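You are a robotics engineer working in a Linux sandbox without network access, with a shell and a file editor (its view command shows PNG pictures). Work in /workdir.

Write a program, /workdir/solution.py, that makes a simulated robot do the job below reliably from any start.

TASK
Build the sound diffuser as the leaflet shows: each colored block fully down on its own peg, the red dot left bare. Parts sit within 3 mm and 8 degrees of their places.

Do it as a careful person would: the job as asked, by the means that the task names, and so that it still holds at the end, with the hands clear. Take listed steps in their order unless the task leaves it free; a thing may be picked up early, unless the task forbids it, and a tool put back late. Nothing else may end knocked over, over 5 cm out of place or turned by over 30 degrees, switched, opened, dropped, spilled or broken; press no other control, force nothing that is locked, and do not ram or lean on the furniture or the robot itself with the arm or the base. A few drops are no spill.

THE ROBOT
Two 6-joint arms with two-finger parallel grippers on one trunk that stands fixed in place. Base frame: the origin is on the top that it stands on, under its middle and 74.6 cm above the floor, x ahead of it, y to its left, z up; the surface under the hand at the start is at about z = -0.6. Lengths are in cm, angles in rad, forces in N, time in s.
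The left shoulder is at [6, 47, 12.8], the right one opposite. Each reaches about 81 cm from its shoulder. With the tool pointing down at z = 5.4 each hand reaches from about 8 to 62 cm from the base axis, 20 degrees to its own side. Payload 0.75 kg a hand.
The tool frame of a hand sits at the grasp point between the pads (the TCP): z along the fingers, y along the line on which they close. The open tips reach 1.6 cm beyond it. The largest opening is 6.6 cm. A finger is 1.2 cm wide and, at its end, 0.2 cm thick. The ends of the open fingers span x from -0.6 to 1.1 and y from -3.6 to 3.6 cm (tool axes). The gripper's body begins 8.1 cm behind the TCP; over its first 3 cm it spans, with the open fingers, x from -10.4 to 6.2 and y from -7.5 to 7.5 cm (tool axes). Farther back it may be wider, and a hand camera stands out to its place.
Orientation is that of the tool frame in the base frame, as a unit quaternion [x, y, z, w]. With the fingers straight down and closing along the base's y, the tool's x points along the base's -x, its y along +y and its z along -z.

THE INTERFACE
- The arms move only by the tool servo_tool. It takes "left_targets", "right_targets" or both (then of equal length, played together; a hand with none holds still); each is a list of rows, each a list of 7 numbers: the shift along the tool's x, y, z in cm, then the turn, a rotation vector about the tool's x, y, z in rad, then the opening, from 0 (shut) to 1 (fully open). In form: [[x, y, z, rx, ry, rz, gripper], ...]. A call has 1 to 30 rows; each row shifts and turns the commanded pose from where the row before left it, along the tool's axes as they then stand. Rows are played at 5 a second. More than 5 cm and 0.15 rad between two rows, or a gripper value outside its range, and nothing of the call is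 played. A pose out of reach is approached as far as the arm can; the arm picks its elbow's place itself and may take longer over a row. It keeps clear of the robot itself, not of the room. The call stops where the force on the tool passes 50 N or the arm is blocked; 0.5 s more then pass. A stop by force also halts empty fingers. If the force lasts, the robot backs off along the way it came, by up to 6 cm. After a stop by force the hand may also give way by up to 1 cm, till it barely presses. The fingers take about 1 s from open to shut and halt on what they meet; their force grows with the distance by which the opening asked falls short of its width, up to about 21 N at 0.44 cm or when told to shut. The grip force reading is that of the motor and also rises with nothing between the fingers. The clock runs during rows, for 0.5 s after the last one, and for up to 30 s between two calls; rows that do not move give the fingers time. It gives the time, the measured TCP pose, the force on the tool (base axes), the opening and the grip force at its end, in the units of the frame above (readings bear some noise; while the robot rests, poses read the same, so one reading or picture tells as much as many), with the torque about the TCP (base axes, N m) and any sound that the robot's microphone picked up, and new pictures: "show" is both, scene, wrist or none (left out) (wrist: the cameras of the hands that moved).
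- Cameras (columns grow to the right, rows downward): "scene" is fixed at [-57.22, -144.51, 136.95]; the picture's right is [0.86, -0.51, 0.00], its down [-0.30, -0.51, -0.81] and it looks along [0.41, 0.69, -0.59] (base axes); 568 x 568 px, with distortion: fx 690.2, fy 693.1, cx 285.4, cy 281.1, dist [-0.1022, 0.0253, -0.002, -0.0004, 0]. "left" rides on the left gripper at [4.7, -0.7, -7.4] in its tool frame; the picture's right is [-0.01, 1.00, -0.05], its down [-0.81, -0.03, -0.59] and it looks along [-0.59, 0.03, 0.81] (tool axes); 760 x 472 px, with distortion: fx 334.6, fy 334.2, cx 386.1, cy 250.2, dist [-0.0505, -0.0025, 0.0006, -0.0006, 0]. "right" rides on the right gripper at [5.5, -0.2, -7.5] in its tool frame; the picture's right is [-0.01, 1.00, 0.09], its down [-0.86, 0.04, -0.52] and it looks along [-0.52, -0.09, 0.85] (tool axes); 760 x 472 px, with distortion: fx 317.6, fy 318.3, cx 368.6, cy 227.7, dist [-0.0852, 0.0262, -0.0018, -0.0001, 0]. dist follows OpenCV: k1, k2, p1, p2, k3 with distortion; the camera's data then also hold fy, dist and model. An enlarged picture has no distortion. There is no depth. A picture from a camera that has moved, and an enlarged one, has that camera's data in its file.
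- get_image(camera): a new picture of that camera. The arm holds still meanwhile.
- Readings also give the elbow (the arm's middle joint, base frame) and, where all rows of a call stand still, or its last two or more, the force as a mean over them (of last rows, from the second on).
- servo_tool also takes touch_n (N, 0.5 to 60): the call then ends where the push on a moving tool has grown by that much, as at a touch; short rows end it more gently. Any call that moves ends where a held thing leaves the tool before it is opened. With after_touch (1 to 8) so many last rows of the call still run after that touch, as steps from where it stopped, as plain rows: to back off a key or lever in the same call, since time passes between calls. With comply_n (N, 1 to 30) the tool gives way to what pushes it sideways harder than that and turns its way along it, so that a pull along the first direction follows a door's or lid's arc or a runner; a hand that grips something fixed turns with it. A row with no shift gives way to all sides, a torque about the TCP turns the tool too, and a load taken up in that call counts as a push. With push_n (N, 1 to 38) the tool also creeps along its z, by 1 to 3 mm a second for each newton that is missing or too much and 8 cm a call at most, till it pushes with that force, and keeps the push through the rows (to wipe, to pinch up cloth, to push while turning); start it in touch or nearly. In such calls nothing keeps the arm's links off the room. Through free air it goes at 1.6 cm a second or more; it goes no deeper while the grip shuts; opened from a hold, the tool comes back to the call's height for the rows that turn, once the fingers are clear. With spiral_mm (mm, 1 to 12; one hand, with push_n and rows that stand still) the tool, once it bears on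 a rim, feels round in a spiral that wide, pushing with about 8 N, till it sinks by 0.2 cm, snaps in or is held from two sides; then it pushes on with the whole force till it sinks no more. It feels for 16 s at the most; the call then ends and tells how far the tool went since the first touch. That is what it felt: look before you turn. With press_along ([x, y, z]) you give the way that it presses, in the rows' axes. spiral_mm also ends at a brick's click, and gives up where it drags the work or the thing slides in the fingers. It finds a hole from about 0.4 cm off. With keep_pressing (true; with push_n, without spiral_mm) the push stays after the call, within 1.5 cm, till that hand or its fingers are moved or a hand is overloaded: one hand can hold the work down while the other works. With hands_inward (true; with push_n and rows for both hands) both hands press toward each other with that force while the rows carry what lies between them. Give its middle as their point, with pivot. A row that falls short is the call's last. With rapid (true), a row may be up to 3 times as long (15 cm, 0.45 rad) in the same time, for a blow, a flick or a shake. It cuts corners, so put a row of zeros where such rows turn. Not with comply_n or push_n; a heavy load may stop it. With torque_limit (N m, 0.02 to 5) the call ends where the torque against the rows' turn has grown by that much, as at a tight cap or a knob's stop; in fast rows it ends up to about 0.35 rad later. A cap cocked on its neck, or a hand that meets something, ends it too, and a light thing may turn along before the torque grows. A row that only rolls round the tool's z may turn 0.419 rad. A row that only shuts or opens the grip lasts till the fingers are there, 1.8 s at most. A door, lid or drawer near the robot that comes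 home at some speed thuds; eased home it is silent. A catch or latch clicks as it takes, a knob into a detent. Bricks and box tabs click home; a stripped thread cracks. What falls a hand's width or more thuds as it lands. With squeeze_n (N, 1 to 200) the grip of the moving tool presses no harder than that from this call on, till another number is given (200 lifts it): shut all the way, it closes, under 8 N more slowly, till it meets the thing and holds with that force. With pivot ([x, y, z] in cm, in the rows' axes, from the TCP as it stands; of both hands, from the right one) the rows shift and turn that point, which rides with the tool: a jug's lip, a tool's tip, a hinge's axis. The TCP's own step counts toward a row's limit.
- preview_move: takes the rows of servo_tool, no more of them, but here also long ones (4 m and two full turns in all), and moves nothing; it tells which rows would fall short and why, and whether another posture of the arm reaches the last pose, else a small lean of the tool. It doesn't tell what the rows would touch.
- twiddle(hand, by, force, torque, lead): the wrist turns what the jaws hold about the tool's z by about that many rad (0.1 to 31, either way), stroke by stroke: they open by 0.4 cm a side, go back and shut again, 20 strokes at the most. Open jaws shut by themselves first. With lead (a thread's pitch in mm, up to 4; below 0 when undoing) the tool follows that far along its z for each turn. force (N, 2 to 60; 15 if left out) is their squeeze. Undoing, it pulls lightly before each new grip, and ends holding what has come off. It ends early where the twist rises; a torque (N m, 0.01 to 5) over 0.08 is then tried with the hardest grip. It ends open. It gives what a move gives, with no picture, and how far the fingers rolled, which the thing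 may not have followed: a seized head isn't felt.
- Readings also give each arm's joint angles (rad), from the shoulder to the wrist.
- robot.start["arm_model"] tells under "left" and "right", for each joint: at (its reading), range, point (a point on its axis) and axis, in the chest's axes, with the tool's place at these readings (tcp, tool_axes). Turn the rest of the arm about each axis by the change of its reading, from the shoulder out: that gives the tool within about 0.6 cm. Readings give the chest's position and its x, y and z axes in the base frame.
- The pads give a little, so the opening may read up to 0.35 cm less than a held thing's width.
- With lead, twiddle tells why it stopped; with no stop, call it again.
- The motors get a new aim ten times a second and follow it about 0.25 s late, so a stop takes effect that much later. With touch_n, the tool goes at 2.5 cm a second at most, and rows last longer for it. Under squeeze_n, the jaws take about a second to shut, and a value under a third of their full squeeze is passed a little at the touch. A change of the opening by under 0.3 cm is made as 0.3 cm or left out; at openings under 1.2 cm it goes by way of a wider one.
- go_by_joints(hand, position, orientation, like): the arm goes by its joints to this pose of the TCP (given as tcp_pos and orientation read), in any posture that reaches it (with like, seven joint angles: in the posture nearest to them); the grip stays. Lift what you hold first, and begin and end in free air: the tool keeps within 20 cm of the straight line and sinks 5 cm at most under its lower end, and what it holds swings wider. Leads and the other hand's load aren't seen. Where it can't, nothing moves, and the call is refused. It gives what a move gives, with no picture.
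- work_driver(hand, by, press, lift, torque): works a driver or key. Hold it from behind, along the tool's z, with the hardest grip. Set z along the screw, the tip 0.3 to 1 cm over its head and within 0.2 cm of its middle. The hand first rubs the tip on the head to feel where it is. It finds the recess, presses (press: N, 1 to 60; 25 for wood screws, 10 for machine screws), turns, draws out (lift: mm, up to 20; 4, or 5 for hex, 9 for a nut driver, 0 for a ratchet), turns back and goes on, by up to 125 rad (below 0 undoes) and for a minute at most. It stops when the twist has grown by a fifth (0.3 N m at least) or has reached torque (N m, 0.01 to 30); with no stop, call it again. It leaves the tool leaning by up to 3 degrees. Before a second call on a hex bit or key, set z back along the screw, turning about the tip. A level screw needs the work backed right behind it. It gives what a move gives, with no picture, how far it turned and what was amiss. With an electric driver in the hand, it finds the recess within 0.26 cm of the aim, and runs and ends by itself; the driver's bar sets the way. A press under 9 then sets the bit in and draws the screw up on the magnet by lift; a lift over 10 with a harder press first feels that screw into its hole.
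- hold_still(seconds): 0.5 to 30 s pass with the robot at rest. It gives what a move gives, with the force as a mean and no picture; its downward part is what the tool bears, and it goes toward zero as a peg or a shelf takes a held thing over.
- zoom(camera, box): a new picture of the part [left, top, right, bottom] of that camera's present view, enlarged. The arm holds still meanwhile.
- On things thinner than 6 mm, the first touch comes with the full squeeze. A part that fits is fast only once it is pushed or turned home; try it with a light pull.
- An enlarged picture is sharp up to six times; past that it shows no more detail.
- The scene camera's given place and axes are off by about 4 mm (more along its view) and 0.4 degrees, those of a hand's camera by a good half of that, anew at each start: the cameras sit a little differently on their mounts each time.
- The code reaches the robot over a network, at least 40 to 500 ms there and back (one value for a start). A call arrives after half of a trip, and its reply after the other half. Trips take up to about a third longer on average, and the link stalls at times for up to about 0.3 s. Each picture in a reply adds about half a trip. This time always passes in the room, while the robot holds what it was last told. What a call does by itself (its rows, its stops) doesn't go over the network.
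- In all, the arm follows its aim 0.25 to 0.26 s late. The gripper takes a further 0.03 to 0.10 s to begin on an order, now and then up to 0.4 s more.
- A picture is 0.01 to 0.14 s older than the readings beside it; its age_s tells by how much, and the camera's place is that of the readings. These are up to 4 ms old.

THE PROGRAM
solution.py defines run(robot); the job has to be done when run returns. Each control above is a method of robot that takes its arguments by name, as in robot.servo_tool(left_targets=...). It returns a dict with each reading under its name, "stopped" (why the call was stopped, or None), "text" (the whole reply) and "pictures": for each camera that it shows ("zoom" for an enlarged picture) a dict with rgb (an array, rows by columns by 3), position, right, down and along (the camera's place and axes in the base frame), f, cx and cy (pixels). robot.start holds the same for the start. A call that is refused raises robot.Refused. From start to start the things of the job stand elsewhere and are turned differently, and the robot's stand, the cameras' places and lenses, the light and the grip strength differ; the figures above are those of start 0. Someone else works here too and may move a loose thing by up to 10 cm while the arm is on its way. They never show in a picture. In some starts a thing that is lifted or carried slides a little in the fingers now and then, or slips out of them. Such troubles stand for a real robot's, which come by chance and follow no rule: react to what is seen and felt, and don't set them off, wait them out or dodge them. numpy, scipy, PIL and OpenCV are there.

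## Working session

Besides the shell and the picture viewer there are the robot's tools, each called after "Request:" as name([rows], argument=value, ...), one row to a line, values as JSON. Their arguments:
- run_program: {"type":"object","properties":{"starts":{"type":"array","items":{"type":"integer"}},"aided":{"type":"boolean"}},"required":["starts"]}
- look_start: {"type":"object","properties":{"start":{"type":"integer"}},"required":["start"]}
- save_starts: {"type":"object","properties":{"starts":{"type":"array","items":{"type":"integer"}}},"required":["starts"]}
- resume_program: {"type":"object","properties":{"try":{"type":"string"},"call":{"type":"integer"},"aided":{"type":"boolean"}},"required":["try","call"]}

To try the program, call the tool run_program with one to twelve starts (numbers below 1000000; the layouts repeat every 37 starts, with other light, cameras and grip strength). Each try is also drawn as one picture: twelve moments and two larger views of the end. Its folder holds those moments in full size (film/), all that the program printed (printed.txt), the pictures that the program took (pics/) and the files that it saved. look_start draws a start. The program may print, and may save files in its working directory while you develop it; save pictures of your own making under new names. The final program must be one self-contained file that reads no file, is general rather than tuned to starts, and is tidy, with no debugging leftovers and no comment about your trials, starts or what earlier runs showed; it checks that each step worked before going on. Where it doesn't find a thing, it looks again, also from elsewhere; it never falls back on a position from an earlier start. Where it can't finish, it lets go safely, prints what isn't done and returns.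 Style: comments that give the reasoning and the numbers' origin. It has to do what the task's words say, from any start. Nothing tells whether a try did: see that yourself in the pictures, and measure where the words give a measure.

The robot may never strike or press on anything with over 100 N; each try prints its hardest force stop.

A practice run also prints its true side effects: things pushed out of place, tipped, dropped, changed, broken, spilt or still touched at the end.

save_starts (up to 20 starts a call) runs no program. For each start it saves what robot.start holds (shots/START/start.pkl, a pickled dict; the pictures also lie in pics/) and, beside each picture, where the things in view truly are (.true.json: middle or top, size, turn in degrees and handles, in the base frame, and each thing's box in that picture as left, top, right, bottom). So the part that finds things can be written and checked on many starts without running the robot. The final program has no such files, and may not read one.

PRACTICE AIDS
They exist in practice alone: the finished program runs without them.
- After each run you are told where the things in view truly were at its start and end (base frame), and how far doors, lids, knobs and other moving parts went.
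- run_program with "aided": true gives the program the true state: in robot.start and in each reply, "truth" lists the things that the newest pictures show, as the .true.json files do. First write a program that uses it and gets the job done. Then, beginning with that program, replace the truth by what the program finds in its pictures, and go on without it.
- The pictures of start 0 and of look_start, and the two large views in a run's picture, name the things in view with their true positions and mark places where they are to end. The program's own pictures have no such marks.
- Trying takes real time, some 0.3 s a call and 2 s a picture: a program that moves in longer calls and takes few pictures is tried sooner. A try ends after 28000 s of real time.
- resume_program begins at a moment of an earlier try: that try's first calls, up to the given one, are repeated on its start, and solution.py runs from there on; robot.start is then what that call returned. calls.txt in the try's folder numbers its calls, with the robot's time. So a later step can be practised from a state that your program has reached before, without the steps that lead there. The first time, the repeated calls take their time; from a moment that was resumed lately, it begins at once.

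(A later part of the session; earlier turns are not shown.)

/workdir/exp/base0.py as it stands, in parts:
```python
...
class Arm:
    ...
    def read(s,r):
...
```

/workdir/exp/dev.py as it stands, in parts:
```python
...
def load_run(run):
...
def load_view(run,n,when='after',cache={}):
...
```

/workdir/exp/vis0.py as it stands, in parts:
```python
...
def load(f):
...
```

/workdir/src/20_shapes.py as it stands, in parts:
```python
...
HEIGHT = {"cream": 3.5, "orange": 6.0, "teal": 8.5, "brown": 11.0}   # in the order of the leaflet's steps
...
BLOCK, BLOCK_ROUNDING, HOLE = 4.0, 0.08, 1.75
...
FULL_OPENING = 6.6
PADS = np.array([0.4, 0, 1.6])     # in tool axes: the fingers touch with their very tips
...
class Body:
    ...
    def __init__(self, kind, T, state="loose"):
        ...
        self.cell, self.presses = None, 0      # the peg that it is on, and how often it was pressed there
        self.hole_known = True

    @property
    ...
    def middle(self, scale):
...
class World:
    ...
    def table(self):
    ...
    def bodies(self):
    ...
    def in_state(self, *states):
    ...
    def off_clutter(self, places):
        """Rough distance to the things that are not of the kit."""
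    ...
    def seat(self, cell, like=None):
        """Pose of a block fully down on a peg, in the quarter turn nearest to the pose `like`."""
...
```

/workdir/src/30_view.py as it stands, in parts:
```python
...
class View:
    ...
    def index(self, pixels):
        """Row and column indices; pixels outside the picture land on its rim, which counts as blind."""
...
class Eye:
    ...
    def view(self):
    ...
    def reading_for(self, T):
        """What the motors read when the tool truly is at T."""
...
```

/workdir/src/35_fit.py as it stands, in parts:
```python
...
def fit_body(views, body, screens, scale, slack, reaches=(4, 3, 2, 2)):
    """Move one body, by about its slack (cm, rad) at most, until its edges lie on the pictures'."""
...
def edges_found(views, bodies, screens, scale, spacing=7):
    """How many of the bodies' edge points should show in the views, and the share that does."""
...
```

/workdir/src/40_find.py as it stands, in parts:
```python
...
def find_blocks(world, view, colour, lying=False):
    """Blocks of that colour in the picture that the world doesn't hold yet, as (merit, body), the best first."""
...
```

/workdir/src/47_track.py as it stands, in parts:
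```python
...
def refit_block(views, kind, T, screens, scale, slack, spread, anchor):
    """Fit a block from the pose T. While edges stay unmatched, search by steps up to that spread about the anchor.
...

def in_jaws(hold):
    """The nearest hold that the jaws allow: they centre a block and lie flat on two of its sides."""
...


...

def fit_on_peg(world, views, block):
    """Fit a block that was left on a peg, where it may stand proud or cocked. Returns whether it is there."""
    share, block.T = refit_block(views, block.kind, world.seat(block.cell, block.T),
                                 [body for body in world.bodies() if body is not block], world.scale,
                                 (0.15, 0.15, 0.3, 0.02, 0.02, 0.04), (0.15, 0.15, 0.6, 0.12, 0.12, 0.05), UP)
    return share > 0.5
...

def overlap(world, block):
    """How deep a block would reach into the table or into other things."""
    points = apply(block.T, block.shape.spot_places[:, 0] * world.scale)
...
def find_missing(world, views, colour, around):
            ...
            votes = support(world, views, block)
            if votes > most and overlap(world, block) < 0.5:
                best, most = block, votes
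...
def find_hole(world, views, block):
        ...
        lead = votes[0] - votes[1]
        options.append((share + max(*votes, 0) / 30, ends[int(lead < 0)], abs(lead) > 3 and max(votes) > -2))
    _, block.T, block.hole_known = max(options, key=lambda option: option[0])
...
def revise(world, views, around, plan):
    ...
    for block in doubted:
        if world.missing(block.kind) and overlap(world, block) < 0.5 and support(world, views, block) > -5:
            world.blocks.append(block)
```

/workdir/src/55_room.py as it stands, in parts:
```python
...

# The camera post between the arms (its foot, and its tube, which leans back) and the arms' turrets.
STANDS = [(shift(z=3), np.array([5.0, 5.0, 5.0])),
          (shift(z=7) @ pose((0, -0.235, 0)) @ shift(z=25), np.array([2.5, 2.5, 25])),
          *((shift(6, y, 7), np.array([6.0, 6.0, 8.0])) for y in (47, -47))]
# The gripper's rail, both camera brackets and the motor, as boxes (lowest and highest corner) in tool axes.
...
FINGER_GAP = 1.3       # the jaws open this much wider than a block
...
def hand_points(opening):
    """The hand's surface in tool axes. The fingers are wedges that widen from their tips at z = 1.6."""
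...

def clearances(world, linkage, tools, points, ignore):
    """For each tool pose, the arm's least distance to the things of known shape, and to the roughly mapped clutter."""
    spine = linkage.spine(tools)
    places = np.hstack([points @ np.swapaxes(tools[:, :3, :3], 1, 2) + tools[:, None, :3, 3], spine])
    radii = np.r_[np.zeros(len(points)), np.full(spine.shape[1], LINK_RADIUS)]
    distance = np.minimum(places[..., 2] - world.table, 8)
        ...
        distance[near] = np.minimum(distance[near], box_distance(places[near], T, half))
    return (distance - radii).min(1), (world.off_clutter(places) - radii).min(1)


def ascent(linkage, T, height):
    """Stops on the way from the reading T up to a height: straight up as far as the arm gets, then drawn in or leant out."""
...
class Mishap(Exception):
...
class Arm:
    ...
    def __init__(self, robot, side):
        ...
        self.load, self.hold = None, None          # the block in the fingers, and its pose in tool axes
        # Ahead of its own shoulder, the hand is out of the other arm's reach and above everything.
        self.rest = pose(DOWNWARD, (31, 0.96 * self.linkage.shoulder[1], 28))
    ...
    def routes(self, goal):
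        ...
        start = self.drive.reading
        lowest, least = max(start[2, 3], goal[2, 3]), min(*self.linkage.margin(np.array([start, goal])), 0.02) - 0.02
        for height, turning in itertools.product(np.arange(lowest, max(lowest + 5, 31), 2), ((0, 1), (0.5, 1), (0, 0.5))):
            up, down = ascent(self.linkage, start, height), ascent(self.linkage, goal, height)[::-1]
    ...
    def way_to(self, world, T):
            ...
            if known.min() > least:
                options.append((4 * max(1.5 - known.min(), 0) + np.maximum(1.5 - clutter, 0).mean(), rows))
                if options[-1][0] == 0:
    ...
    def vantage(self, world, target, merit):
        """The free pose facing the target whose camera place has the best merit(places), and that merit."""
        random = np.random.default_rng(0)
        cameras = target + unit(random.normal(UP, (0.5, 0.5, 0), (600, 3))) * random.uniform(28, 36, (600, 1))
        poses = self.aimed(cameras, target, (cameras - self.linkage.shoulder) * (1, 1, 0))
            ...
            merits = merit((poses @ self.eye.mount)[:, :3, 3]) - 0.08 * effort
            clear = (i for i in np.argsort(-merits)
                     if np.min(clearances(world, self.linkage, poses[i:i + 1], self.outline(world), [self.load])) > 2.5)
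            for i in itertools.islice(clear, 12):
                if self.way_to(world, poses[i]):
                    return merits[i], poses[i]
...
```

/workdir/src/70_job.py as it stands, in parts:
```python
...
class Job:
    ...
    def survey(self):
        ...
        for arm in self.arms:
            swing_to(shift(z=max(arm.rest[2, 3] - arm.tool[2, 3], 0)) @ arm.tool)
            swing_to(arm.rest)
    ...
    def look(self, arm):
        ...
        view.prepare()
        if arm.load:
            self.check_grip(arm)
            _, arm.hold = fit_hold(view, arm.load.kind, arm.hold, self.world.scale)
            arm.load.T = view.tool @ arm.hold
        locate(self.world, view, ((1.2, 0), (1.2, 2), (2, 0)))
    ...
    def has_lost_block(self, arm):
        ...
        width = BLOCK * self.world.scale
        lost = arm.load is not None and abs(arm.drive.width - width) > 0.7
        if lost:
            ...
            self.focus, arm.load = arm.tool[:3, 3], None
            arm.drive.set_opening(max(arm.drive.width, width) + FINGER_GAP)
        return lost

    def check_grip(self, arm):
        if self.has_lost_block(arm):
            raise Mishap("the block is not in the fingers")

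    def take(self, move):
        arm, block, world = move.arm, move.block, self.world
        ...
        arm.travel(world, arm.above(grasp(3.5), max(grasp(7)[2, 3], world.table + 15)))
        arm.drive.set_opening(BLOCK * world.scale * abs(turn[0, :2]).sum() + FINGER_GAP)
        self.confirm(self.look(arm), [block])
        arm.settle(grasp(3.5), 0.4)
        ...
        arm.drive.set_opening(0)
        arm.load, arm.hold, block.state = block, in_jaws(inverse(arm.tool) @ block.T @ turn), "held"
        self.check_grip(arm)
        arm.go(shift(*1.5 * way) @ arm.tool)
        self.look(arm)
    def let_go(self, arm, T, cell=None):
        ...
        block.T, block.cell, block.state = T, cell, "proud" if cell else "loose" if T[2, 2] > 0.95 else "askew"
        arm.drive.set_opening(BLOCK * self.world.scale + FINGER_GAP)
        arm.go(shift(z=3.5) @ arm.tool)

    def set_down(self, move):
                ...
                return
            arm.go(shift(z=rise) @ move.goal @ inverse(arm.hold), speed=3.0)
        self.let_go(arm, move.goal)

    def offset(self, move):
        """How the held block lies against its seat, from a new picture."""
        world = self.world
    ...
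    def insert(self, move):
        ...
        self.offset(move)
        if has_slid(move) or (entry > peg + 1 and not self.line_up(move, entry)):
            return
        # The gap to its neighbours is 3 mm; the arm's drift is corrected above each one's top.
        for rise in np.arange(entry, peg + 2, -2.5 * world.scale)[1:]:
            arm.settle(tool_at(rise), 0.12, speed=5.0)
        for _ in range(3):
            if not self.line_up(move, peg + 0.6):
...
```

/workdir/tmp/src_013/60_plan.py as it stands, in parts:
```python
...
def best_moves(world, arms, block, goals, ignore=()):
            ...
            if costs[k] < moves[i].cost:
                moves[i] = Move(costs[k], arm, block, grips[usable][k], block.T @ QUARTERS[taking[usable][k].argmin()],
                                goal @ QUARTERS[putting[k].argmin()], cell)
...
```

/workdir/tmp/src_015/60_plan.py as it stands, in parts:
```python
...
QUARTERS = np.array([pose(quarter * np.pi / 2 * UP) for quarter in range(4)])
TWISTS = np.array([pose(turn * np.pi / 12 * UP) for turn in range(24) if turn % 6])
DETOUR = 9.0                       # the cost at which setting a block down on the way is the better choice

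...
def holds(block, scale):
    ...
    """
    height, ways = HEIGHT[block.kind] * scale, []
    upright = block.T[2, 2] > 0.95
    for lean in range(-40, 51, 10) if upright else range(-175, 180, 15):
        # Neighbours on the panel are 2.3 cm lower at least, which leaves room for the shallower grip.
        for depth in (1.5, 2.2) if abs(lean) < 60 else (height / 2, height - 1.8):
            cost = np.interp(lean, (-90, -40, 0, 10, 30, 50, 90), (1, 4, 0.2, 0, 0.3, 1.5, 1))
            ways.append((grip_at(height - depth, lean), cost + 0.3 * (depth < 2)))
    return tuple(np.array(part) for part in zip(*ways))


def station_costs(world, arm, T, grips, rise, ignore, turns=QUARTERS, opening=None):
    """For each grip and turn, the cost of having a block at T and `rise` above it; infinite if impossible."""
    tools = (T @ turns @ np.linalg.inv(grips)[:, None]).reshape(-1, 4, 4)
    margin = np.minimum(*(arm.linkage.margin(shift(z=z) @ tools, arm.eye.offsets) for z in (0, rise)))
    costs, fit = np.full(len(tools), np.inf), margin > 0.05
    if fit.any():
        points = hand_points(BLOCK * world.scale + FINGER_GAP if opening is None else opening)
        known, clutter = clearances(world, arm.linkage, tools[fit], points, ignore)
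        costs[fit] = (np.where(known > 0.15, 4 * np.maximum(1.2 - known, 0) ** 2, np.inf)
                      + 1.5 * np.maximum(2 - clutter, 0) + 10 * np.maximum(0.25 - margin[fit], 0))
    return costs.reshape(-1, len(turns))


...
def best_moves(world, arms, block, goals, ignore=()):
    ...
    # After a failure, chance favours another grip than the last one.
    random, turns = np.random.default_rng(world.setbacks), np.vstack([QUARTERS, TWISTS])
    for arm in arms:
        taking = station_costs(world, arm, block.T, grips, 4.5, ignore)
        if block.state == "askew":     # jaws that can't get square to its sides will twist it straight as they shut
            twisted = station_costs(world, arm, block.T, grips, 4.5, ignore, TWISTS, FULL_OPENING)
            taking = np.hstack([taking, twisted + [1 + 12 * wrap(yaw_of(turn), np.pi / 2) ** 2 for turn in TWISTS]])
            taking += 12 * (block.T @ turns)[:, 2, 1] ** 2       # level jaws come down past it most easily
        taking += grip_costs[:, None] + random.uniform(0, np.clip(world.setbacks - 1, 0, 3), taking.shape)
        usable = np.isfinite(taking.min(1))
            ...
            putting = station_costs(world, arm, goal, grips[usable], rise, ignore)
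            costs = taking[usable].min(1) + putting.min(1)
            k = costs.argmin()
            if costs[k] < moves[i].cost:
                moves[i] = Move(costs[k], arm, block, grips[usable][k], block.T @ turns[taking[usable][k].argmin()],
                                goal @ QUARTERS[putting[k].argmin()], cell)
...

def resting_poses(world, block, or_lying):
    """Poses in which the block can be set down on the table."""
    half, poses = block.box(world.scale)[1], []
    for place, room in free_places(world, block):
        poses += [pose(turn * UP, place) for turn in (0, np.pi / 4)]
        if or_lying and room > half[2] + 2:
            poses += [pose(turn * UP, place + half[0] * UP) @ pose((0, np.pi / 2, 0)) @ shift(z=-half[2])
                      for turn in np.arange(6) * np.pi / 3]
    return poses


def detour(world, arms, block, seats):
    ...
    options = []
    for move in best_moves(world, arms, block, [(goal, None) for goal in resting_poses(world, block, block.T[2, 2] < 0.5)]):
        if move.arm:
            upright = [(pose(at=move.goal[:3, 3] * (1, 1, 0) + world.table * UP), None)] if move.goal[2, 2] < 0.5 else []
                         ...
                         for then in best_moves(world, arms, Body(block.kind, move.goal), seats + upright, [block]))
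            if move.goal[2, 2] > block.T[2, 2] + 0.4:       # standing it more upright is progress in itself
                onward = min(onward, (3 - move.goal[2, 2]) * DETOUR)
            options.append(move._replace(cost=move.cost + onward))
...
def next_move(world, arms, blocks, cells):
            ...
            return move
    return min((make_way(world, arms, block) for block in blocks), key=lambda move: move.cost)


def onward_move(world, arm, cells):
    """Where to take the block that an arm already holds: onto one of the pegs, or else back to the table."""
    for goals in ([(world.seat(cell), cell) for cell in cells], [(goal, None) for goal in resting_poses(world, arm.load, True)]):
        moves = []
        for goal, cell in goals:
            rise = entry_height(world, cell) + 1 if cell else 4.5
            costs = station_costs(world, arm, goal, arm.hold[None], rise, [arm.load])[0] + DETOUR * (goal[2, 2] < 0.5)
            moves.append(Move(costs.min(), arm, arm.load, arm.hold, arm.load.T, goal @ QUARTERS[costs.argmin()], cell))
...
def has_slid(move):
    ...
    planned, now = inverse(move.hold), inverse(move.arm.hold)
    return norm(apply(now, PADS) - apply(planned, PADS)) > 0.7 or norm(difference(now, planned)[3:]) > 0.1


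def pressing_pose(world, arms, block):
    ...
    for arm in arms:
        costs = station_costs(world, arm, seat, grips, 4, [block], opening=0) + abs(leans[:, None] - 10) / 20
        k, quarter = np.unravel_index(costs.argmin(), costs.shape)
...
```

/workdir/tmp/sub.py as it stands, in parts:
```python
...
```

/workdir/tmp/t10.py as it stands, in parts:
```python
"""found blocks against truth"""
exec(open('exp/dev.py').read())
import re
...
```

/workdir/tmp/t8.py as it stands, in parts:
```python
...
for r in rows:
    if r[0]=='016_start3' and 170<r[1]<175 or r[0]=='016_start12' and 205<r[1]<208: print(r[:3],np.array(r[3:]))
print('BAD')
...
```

View /workdir/tmp/a.png

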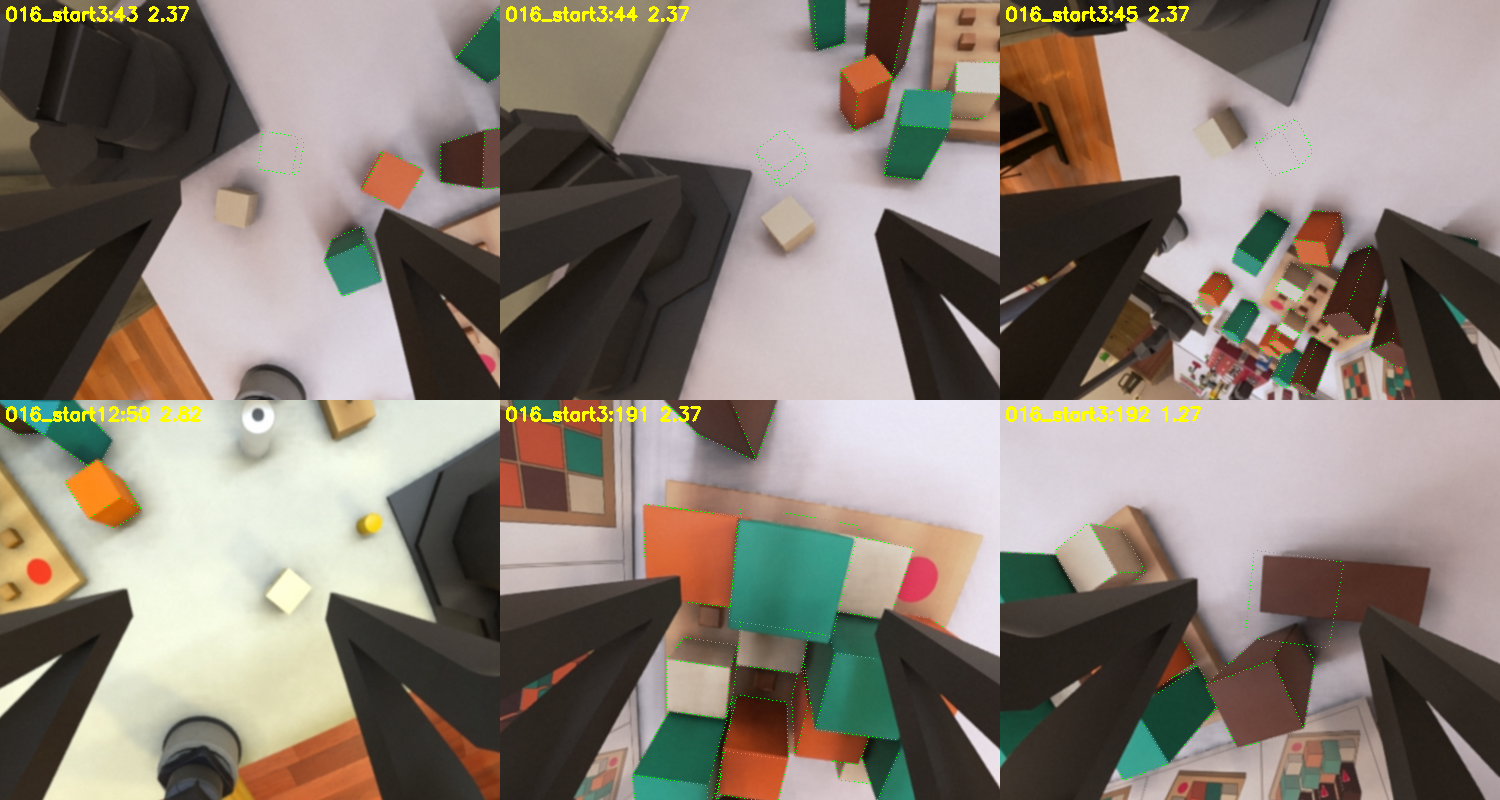

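```bash
cd /workdir && cat > tmp/t11.py <<'E'
exec(open('exp/dev.py').read())
V=[load_view('016_start3',n) for n in (43,44,45)];w=V[-1][0];V=[v for _,v in V]
w.blocks=[b for b in w.blocks if not(b.kind=='cream' and b.state=='loose' and b.T[1,3]>30)]
for v in V:
    for ly in (0,1):
        for r,b in find_blocks(w,v,'cream',ly):
            fit_body(V,b,w.bodies(),w.scale,SLACK['askew']);print(ly,'%.2f'%r,b.middle(w.scale),b.T[:3,2],edges_found(V,[b],w.bodies(),w.scale),support(w,V,b))
E
python3 tmp/t11.py; cat > tmp/t12.py <<'E'
exec(open('exp/dev.py').read())
w,v=load_view('016_start12',55);R,A=load_run('016_start12');a=v.arm;a.drive.reading=v.reading;print(a.drive.side)
arms=[a];b=w.in_state('askew')[0]
m=next_move(w,arms,[b],[(3,1)]);T=m.start@inverse(m.hold);G=a.above(shift(z=3.5)@T,max(T[2,3]+7,w.table+15));print(T,G,a.linkage.joints(G),a.linkage.margin(G),a.linkage.joints(a.drive.reading))
pts=a.outline(w)
for rows,across in a.routes(a.eye.reading_for(G)): print(len(rows),clearances(w,a.linkage,np.array(across),pts,[])[0].min())
up=ascent(a.linkage,a.eye.reading_for(G),26);print([a.linkage.joints(x) for x in up],a.linkage.margin(np.array(straight(*up))) if len(up)>1 else 0)
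print(a.linkage.margin(np.array(swing(a.linkage,a.drive.reading,up[-1]))))
E
python3 tmp/t12.py
```

```text
0 0.78 [10.24 29.11  0.9 ] [0.01 0.01 1.  ] (84, np.float64(0.7261904761904762)) 19.0
0 0.98 [10.24 29.11  0.91] [0.   0.01 1.  ] (84, np.float64(0.7261904761904762)) 19.0
1 0.91 [10.03 28.87  0.95] [-0.64 -0.77 -0.02] (88, np.float64(0.48863636363636365)) -0.9999999999999982
1 0.89 [10.03 28.87  0.94] [0.64 0.77 0.02] (88, np.float64(0.4772727272727273)) -2.000000000000001
1 0.87 [10.25 28.94  0.9 ] [-0.8   0.6   0.07] (87, np.float64(0.42528735632183906)) -6.500000000000002
1 0.87 [10.25 28.94  0.9 ] [ 0.8  -0.6  -0.07] (87, np.float64(0.41379310344827586)) -7.500000000000003
right
[[ -0.53  -0.34   0.77  12.09]
 [ -0.19   0.94   0.28 -21.16]
 [ -0.82   0.    -0.57   2.5 ]
 [  0.     0.     0.     1.  ]] [[ -0.54  -0.34   0.77  12.12]
 [ -0.19   0.94   0.28 -21.26]
 [ -0.82   0.    -0.57  10.41]
 [  0.     0.     0.     1.  ]] [ 2.    0.05  2.33 -1.07  1.2   2.31] 0.032904552590741654 [ 1.59  0.45  1.   -0.07  2.09  1.39]
[array([ 2.  ,  0.04,  2.34, -1.07,  1.18,  2.31]), array([ 1.76,  0.09,  1.67, -0.98,  1.33,  1.64])] [ 0.02  0.01 -0.   -0.01 -0.01 -0.01 -0.    0.01  0.02  0.03  0.05  0.06  0.07]
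[0.14 0.19 0.25 0.31 0.28 0.25 0.21 0.18 0.15 0.13 0.1  0.09 0.08 0.07 0.07]
```

```bash
cd /workdir && python3 - <<'E'
exec(open('tmp/sub.py').read())
# room
sub(55,'''# The camera post between the arms (its foot, and its tube, which leans back) and the arms' turrets.''','''# The camera post between the arms (its foot, and its tube, which leans back), the arms' turrets and their base plates.''')
sub(55,'''          *((shift(6, y, 7), np.array([6.0, 6.0, 8.0])) for y in (47, -47))]''','''          *((shift(6, y, 7), np.array([6.0, 6.0, 8.0])) for y in (47, -47)),
          *((shift(6, y, 0), np.array([10.0, 10.0, 1.0])) for y in (47, -47))]''')
sub(55,'''    """For each tool pose, the arm's least distance to the things of known shape, and to the roughly mapped clutter."""''',
'''    """For each tool pose, the arm's least distance to the things of known shape, and a cost for the clutter.

    The clutter's outline is too rough to forbid anything, so the cost grows with how much of the arm is near it.
    """''')
sub(55,'radii = np.r_[np.zeros(len(points)),','radii = np.r_[np.zeros(points.shape[-2]),')
sub(55,'''    return (distance - radii).min(1), (world.off_clutter(places) - radii).min(1)
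''','''    clutter = world.off_clutter(places) - radii
    return (distance - radii).min(1), 1.5 * np.maximum(2 - clutter.min(1), 0) + np.sqrt(np.maximum(1 - clutter, 0).sum(1))
''')
sub(55,'np.maximum(1.5 - clutter, 0).mean(), rows','clutter.mean(), rows')
sub(55,'''            clear = (i for i in np.argsort(-merits)
                     if np.min(clearances(world, self.linkage, poses[i:i + 1], self.outline(world), [self.load])) > 2.5)
            for i in itertools.islice(clear, 12):
''','''            for i in itertools.islice(filter(is_clear, np.argsort(-merits)), 12):
''')
sub(55,'''        random = np.random.default_rng(0)
        cameras = target''','''        def is_clear(i):
            known, clutter = clearances(world, self.linkage, poses[i:i + 1], self.outline(world), [self.load])
            return known[0] > 2.5 and clutter[0] == 0

        random = np.random.default_rng(0)
        cameras = target''')
sub(55,'0.02) - 0.02\n','0.02) - 0.05\n')
sub(55,'''def clearances(''','''def opening_for(holds, scale):
    """How far the jaws have to open to pass a block that has this pose, or these, in tool axes."""
    return np.minimum(BLOCK * scale * abs(holds[..., 1, :2]).sum(-1) + FINGER_GAP, FULL_OPENING)


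def clearances(''')
# plan
sub(60,'''TWISTS = np.array([pose(turn * np.pi / 12 * UP) for turn in range(24) if turn % 6])
''','')
sub(60,'''    height, ways = HEIGHT[block.kind] * scale, []
    upright = block.T[2, 2] > 0.95
    for lean in range(-40, 51, 10) if upright else range(-175, 180, 15):
        # Neighbours on the panel are 2.3 cm lower at least, which leaves room for the shallower grip.
        for depth in (1.5, 2.2) if abs(lean) < 60 else (height / 2, height - 1.8):
            cost = np.interp(lean, (-90, -40, 0, 10, 30, 50, 90), (1, 4, 0.2, 0, 0.3, 1.5, 1))
            ways.append((grip_at(height - depth, lean), cost + 0.3 * (depth < 2)))
''','''    height, ways = HEIGHT[block.kind] * scale, []
    for lean in range(-40, 51, 10) if block.T[2, 2] > 0.95 else range(-175, 180, 15):
        cost = np.interp(lean, (-90, -40, 0, 10, 30, 50, 90), (1, 4, 0.2, 0, 0.3, 1.5, 1))
        # Neighbours on the panel are 2.3 cm lower at least, which leaves room for the shallower grip.
        for depth in (1.5, 2.2) if abs(lean) < 60 else (height / 2, height - 1.8):
            ways.append((grip_at(height - depth, lean), cost + 0.3 * (depth < 2)))
        # A block that is hemmed in is taken by a corner, or across its edges: friction holds it even so.
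        for z in (0.55, height / 2, height - 0.55) if block.hemmed_in else ():
            ways += [(grip_at(z, lean) @ shift(x=way * (BLOCK / 2 * scale - 0.55)), cost + 5) for way in (-1, 0, 1)]
            ways += [(grip_at(z, lean) @ pose(turn * UP), cost + 5 + 12 * abs(turn)) for turn in (-0.4, -0.2, 0.2, 0.4)]
''')
sub(60,'''def station_costs(world, arm, T, grips, rise, ignore, turns=QUARTERS, opening=None):
    """For each grip and turn, the cost of having a block at T and `rise` above it; infinite if impossible."""
    tools = (T @ turns @ np.linalg.inv(grips)[:, None]).reshape(-1, 4, 4)
''','''def station_costs(world, arm, T, grips, rise, ignore, narrower=0.0):
    """For each grip and quarter turn, the cost of having a block at T and `rise` above it; infinite if impossible."""
    tools = (T @ QUARTERS @ np.linalg.inv(grips)[:, None]).reshape(-1, 4, 4)
''')
sub(60,'''    costs, fit = np.full(len(tools), np.inf), margin > 0.05
    if fit.any():
        points = hand_points(BLOCK * world.scale + FINGER_GAP if opening is None else opening)
        known, clutter = clearances(world, arm.linkage, tools[fit], points, ignore)
        costs[fit] = (np.where(known > 0.15, 4 * np.maximum(1.2 - known, 0) ** 2, np.inf)
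                      + 1.5 * np.maximum(2 - clutter, 0) + 10 * np.maximum(0.25 - margin[fit], 0))
    return costs.reshape(-1, len(turns))
''','''    openings = np.repeat(np.maximum(opening_for(grips, world.scale) - narrower, 0), 4).round(1)
    costs = np.full(len(tools), np.inf)
    for opening in set(openings[margin > 0.05]):
        fit = (margin > 0.05) & (openings == opening)
        known, clutter = clearances(world, arm.linkage, tools[fit], hand_points(opening), ignore)
        costs[fit] = (np.where(known > 0.1, 4 * np.maximum(1.2 - known, 0) ** 2, np.inf)
                      + clutter + 10 * np.maximum(0.25 - margin[fit], 0))
    return costs.reshape(-1, 4)
''')
sub(60,'''    random, turns = np.random.default_rng(world.setbacks), np.vstack([QUARTERS, TWISTS])
    for arm in arms:
        taking = station_costs(world, arm, block.T, grips, 4.5, ignore)
        if block.state == "askew":     # jaws that can't get square to its sides will twist it straight as they shut
            twisted = station_costs(world, arm, block.T, grips, 4.5, ignore, TWISTS, FULL_OPENING)
            taking = np.hstack([taking, twisted + [1 + 12 * wrap(yaw_of(turn), np.pi / 2) ** 2 for turn in TWISTS]])
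            taking += 12 * (block.T @ turns)[:, 2, 1] ** 2       # level jaws come down past it most easily
''','''    random = np.random.default_rng(world.setbacks)
    slopes = abs((block.T @ QUARTERS @ np.linalg.inv(grips)[:, None])[..., 2, 1])
    for arm in arms:
        taking = station_costs(world, arm, block.T, grips, 4.5, ignore, block.hemmed_in * FINGER_GAP / 2)
        taking += np.where(slopes < 0.75, 12 * slopes ** 2, np.inf)       # level jaws come down past it most easily
''')
sub(60,'block.T @ turns[taking','block.T @ QUARTERS[taking')
sub(60,'''            costs = taking[usable].min(1) + putting.min(1)
''','''            costs = taking[usable].min(1) + putting.min(1)
            if cell:
                costs[~is_square(grips[usable])] = np.inf
''')
sub(60,'''    for goals in ([(world.seat(cell), cell) for cell in cells], [(goal, None) for goal in resting_poses(world, arm.load, True)]):
''','''    seats = [(world.seat(cell), cell) for cell in cells if is_square(arm.hold) and arm.hold_is_sure]
    for goals in (seats, [(goal, None) for goal in resting_poses(world, arm.load, -1)]):
''')
sub(60,'+ DETOUR * (goal[2, 2] < 0.5)','+ DETOUR * (1 - goal[2, 2])')
sub(60,'''def resting_poses(world, block, or_lying):
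    """Poses in which the block can be set down on the table."""''','''def resting_poses(world, block, least_upright):
    """Poses in which the block can be set down on the table: upright (1), lying (0) or upside down (-1)."""''')
sub(60,'''        poses += [pose(turn * UP, place) for turn in (0, np.pi / 4)]
        if or_lying and room > half[2] + 2:
            poses += [pose(turn * UP, place + half[0] * UP) @ pose((0, np.pi / 2, 0)) @ shift(z=-half[2])
                      for turn in np.arange(6) * np.pi / 3]
    return poses
''','''        attitudes = [(turn, tip, half[2]) for turn in (0, np.pi / 4) for tip in (0, np.pi)]
        if room > half[2] + 2:
            attitudes += [(turn, np.pi / 2, half[0]) for turn in np.arange(6) * np.pi / 3]
        poses += [pose(turn * UP, place + z * UP) @ pose((0, tip, 0)) @ shift(z=-half[2]) for turn, tip, z in attitudes]
    return [T for T in poses if T[2, 2] > least_upright - 0.5]
''')
sub(60,'''    for move in best_moves(world, arms, block, [(goal, None) for goal in resting_poses(world, block, block.T[2, 2] < 0.5)]):
''','''    goals = [(goal, None) for goal in resting_poses(world, block, block.T[2, 2] - 0.3 * block.hemmed_in)]
    for move in best_moves(world, arms, block, goals):
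''')
sub(60,'''            if move.goal[2, 2] > block.T[2, 2] + 0.4:       # standing it more upright is progress in itself
''','''            if move.goal[2, 2] > block.T[2, 2] + 0.4 or block.hemmed_in:       # that is progress in itself
''')
sub(60,'''    return min((make_way(world, arms, block) for block in blocks), key=lambda move: move.cost)
''','''    move = min((make_way(world, arms, block) for block in blocks), key=lambda move: move.cost)
    if move.arm or all(block.hemmed_in for block in blocks):
        return move
    for block in blocks:
        block.hemmed_in = True
    return next_move(world, arms, blocks, cells)
''')
sub(60,'''    return norm(apply(now, PADS) - apply(planned, PADS)) > 0.7 or norm(difference(now, planned)[3:]) > 0.1
''','''    return (norm(apply(now, PADS) - apply(planned, PADS)) > 0.7 or norm(difference(now, planned)[3:]) > 0.1
            or (move.cell is not None and not move.arm.hold_is_sure))
''')
sub(60,'[block], opening=0)','[block], FULL_OPENING)')
sub(20,'''        self.hole_known = True
''','''        self.hole_known, self.hemmed_in = True, False
''')
sub(55,'''        # Ahead of its own shoulder''','''        self.hold_is_sure = False                  # whether the last picture bore that pose out
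        # Ahead of its own shoulder''')
# track
a=open('src/47_track.py').read();i=a.index('def in_jaws');j=a.index('def fit_on_peg')
open('src/47_track.py','w').write(a[:i]+'''def is_square(holds):
    """Whether the jaws lie flat on two sides of a block that has this pose, or these, in tool axes."""
    return holds[..., 1, 1] > np.cos(0.1)


def fit_hold(view, kind, hold, scale):
    """What refit_block() gives for the block in the fingers, in tool axes. It can slide and swing between the pads."""
    tool, view.tool = view.tool, np.eye(4)
    # The jaws centre a block, and mostly they square it up as well.
    squared = pose((0, np.arctan2(hold[0, 2], hold[2, 2]), 0), hold[:3, 3] * (1, 0, 1))
    fits = [refit_block([view], kind, start, [], scale, (0.3, 0.08, 0.3, twist, 0.05, twist),
                        (0.6, 0.03, 0.6, twist, 0.25, twist), apply(inverse(start), PADS))
            for start, twist in [(squared, 0.015)] + ([] if is_square(hold) else [(hold, 0.08)])]
    view.tool = tool
    return max(fits, key=lambda fit: fit[0])


'''+a[j:])
sub(47,'''        options.append((share + max(*votes, 0) / 30, ends''','''        likely = 0.1 * (abs(body.T[2, 2]) > 0.99) - max(overlap(world, body, others) - 0.1, 0)
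        options.append((share + likely + max(*votes, 0) / 30, ends''')
sub(47,'def overlap(world, block):\n    """How deep a block would reach into the table or into other things."""','def overlap(world, block, others):\n    """How deep a block would reach into the table or into the other bodies."""')
sub(47,'''              for body in world.bodies() if body is not block]
    return max(''','''              for body in others]
    return max(''')
sub(47,'votes > most and overlap(world, block)','votes > most and overlap(world, block, world.bodies())')
sub(47,'and overlap(world, block) < 0.5 and support','and overlap(world, block, world.bodies()) < 0.5 and support')
# job
sub(70,'swing_to(shift(z=max(arm.rest[2, 3] - arm.tool[2, 3], 0)) @ arm.tool)','swing_to(arm.above(arm.tool, arm.rest[2, 3]))')
sub(70,'''            _, arm.hold = fit_hold(view, arm.load.kind, arm.hold, self.world.scale)
            arm.load.T''','''            share, hold = fit_hold(view, arm.load.kind, arm.hold, self.world.scale)
            arm.hold_is_sure = share > 0.5
            if arm.hold_is_sure:
                arm.hold = hold
            arm.load.T''')
sub(70,'''        arm.drive.set_opening(BLOCK * world.scale * abs(turn[0, :2]).sum() + FINGER_GAP)
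''','''        opening = opening_for(move.hold, world.scale) - block.hemmed_in * FINGER_GAP / 2
        arm.drive.set_opening(opening)
''')
sub(70,'''        arm.load, arm.hold, block.state = block, in_jaws(inverse(arm.tool) @ block.T @ turn), "held"
        self.check_grip(arm)
''','''        # The pads give by up to 0.35 cm. Across its short axis a cream block is 0.5 cm narrower.
        if not BLOCK * world.scale - 0.42 < arm.drive.width < opening - 0.4:
            arm.drive.set_opening(opening)
            world.blocks.remove(block)
            raise Mishap(f"the fingers have not got hold of {block.name}")
        arm.load, arm.hold = block, inverse(arm.tool) @ block.T @ turn
        block.state, block.hemmed_in = "held", False
''')
sub(70,'''abs(arm.drive.width - width) > 0.7''','''arm.drive.width < width - 0.7''')
sub(70,'''max(arm.drive.width, width) + FINGER_GAP''','''width + FINGER_GAP''')
sub(70,'''    def check_grip(self, arm):
        if self.has_lost_block(arm):
            raise Mishap("the block is not in the fingers")

''','')
sub(70,'''        if arm.load:
            self.check_grip(arm)
''','''        if self.has_lost_block(arm):
            raise Mishap("the block is no longer in the fingers")
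        if arm.load:
''')
sub(70,'''        arm.drive.set_opening(BLOCK * self.world.scale + FINGER_GAP)
        arm.go''','''        arm.drive.set_opening(opening_for(arm.hold, self.world.scale))
        arm.go''')
sub(70,'''            arm.go(shift(z=rise) @ move.goal @ inverse(arm.hold), speed=3.0)
        self.let_go''','''            try:
                arm.go(shift(z=rise) @ move.goal @ inverse(arm.hold), speed=3.0)
            except Mishap:        # it has touched down early
                break
        self.let_go''')
sub(70,'''        if has_slid(move) or (entry > peg + 1 and not self.line_up(move, entry)):
            return
        # The gap to its neighbours is 3 mm; the arm's drift is corrected above each one's top.
        for rise in np.arange(entry, peg + 2, -2.5 * world.scale)[1:]:
            arm.settle(tool_at(rise), 0.12, speed=5.0)
''','''        # The gap to its neighbours is 3 mm, so it is lined up above each one's top.
        if has_slid(move) or not all(self.line_up(move, rise) for rise in np.arange(entry, peg + 2, -2.5 * world.scale)):
            return
''')
E
cat tmp/p1.py; cat > tmp/t13.py <<'E'
exec(open('exp/dev.py').read())
w,v=load_view('016_start2',164);R,A=load_run('016_start2');arms=list(A.values());b=w.in_state('askew')[0];t=time.time()
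m=next_move(w,arms,[b],[(2,0)]);print(time.time()-t,m.cost)
if m.arm: print(m.arm.drive.side,m.hold,apply(inverse(m.hold),PADS),m.goal,m.cell)
E
python3 tmp/t13.py
```

```text
exec(open('exp/dev.py').read())
PLAN=dict(zip(PEG_CELLS,[{'C':'cream','O':'orange','T':'teal','B':'brown'}[c] for c in 'CBOTTOBCOTCBCTO']))
for st in map(int,sys.argv[1:]):
    t=time.time();w=truth(st);r=Fake(pickle.load(open(f'shots/{st}/start.pkl','rb')));arms=[Arm(r,h) for h in('left','right')]
    xs=[apply(b.box(w.scale)[0],CORNERS*b.box(w.scale)[1]) for b in w.bodies()];xs=np.vstack(xs);x0=max(50,xs[(xs[:,1]>-6)&(xs[:,1]<25),0].max()+2)
    w.fixtures=[(pose((0,np.pi/6,0),(x0,10,0))@shift(8,0,16),np.array([8,17,16]))]+STANDS+[(shift(x,y),np.full(3,100.)) for x,y in ((max(x0+14,max(b.T[0,3] for b in w.blocks)+5)+100,0),(0,159),(0,-159))];w.clutter=np.full((5,5,5),9.)
    o=[]
    for colour in HEIGHT:
        for n in range(12):
            bl=[b for b in w.in_state('loose') if b.kind==colour];cells=[c for c in PLAN if PLAN[c]==colour and c not in [b.cell for b in w.blocks]]
            if not bl: break
            m=next_move(w,arms,bl,cells)
            if not m.arm: o.append('STUCK');break
            a=m.arm;a.play=lambda rows,a=a:setattr(a.drive,'reading',rows[-1]);a.drive.width=5.3
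            try:
                a.travel(w,shift(z=3.5)@m.start@inverse(m.hold));a.drive.reading=m.start@inverse(m.hold);a.load,a.hold=m.block,m.hold;a.drive.width=4
                a.travel(w,shift(z=entry_height(w,m.cell) if m.cell else 1)@m.goal@inverse(m.hold))
            except Mishap: o.append('NOWAY')
            a.load=None;a.drive.reading=shift(z=3.5)@m.goal@inverse(m.hold)
            m.block.T=m.goal
            if m.cell: m.block.state,m.block.cell='seated',m.cell
            lean=np.degrees(np.arctan2(m.hold[0,2],-m.hold[2,2]))
            if m.cost>3 or not m.cell or lean<-1: o.append('%s%s%.0f%s(%.0f)'%(a.drive.side[0].upper(),m.block.kind[0],lean,'' if m.cell else '*' if m.block.kind==colour else '!',m.cost))
    print(st,len(w.blocks),'%.0fs'%(time.time()-t),*o)
7.632181406021118 7.927820660195255
left [[-0.17  0.    0.98  0.1 ]
 [ 0.    1.    0.    0.  ]
 [-0.98  0.   -0.17  3.07]
 [ 0.    0.    0.    1.  ]] [1.39 0.   0.55] [[ -0.     0.87   0.5   12.54]
 [  0.    -0.5    0.87 -12.52]
 [  1.     0.     0.     1.15]
 [  0.     0.     0.     1.  ]] None
```

```bash
cd /workdir && ls && ls src tmp && wc -l src/*.py && cat build.sh
```

```text
build.sh
exp
pics
runs
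shots
solution.py
src
start0
tmp
src:
00_head.py
10_geometry.py
20_shapes.py
30_view.py
35_fit.py
40_find.py
45_survey.py
47_track.py
50_arm.py
55_room.py
60_plan.py
70_job.py
90_debug.py

tmp:
a.png
b.png
c1.png
c1.py
c17.png
c18.png
c2.py
c21.png
c33.png
c4.png
c5.png
c6.png
c8.png
c9.png
chk.py
col.pkl
err1.pkl
err17.pkl
err18.pkl
err21.pkl
err33.pkl
err4.pkl
err5.pkl
err6.pkl
err8.pkl
err9.pkl
f1.py
g1.py
g2.py
g3.py
g4.py
g5.py
g6.py
g7.py
h1.py
h2.py
j1.py
j2.py
map1.pkl
map17.pkl
map18.pkl
map21.pkl
map33.pkl
map4.pkl
map5.pkl
map6.pkl
map8.pkl
map9.pkl
mont.py
mounts.pkl
o1
o2
p1.py
par.sh
rows8.pkl
rows9_0.pkl
rows9_1.pkl
s1.png
s17.png
s18.png
s21.png
s33.png
s4.png
s5.png
s6.png
s8.png
s9.png
sc0.png
sc12.png
sc24.png
sh2.py
sh3.py
show.py
src_013
src_015
stats.py
sub.py
t1.py
t10.py
t11.py
t12.py
t13.py
t2.py
t3.py
t4.py
t5.py
t6.py
t7.py
t8.py
t9.py
t9s.py
tr.py
w1.py
watch.log
watch.sh
     9 src/00_head.py
    53 src/10_geometry.py
   185 src/20_shapes.py
   282 src/30_view.py
   159 src/35_fit.py
   182 src/40_find.py
   176 src/45_survey.py
   201 src/47_track.py
   206 src/50_arm.py
   212 src/55_room.py
   189 src/60_plan.py
   359 src/70_job.py
   105 src/90_debug.py
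  2318 total
#!/bin/bash
# build.sh [debug]
cd /workdir; python3 - "$1" <<'P'
import glob,sys
fs=sorted(glob.glob('src/[0-8]*.py'))+(['src/90_debug.py'] if sys.argv[1]=='debug' else [])
open('solution.py','w').write('\n\n\n'.join(open(f).read().strip('\n') for f in fs)+'\n')
P
python3 -c "compile(open('/workdir/solution.py').read(),'s','exec')" && wc -l solution.py
```

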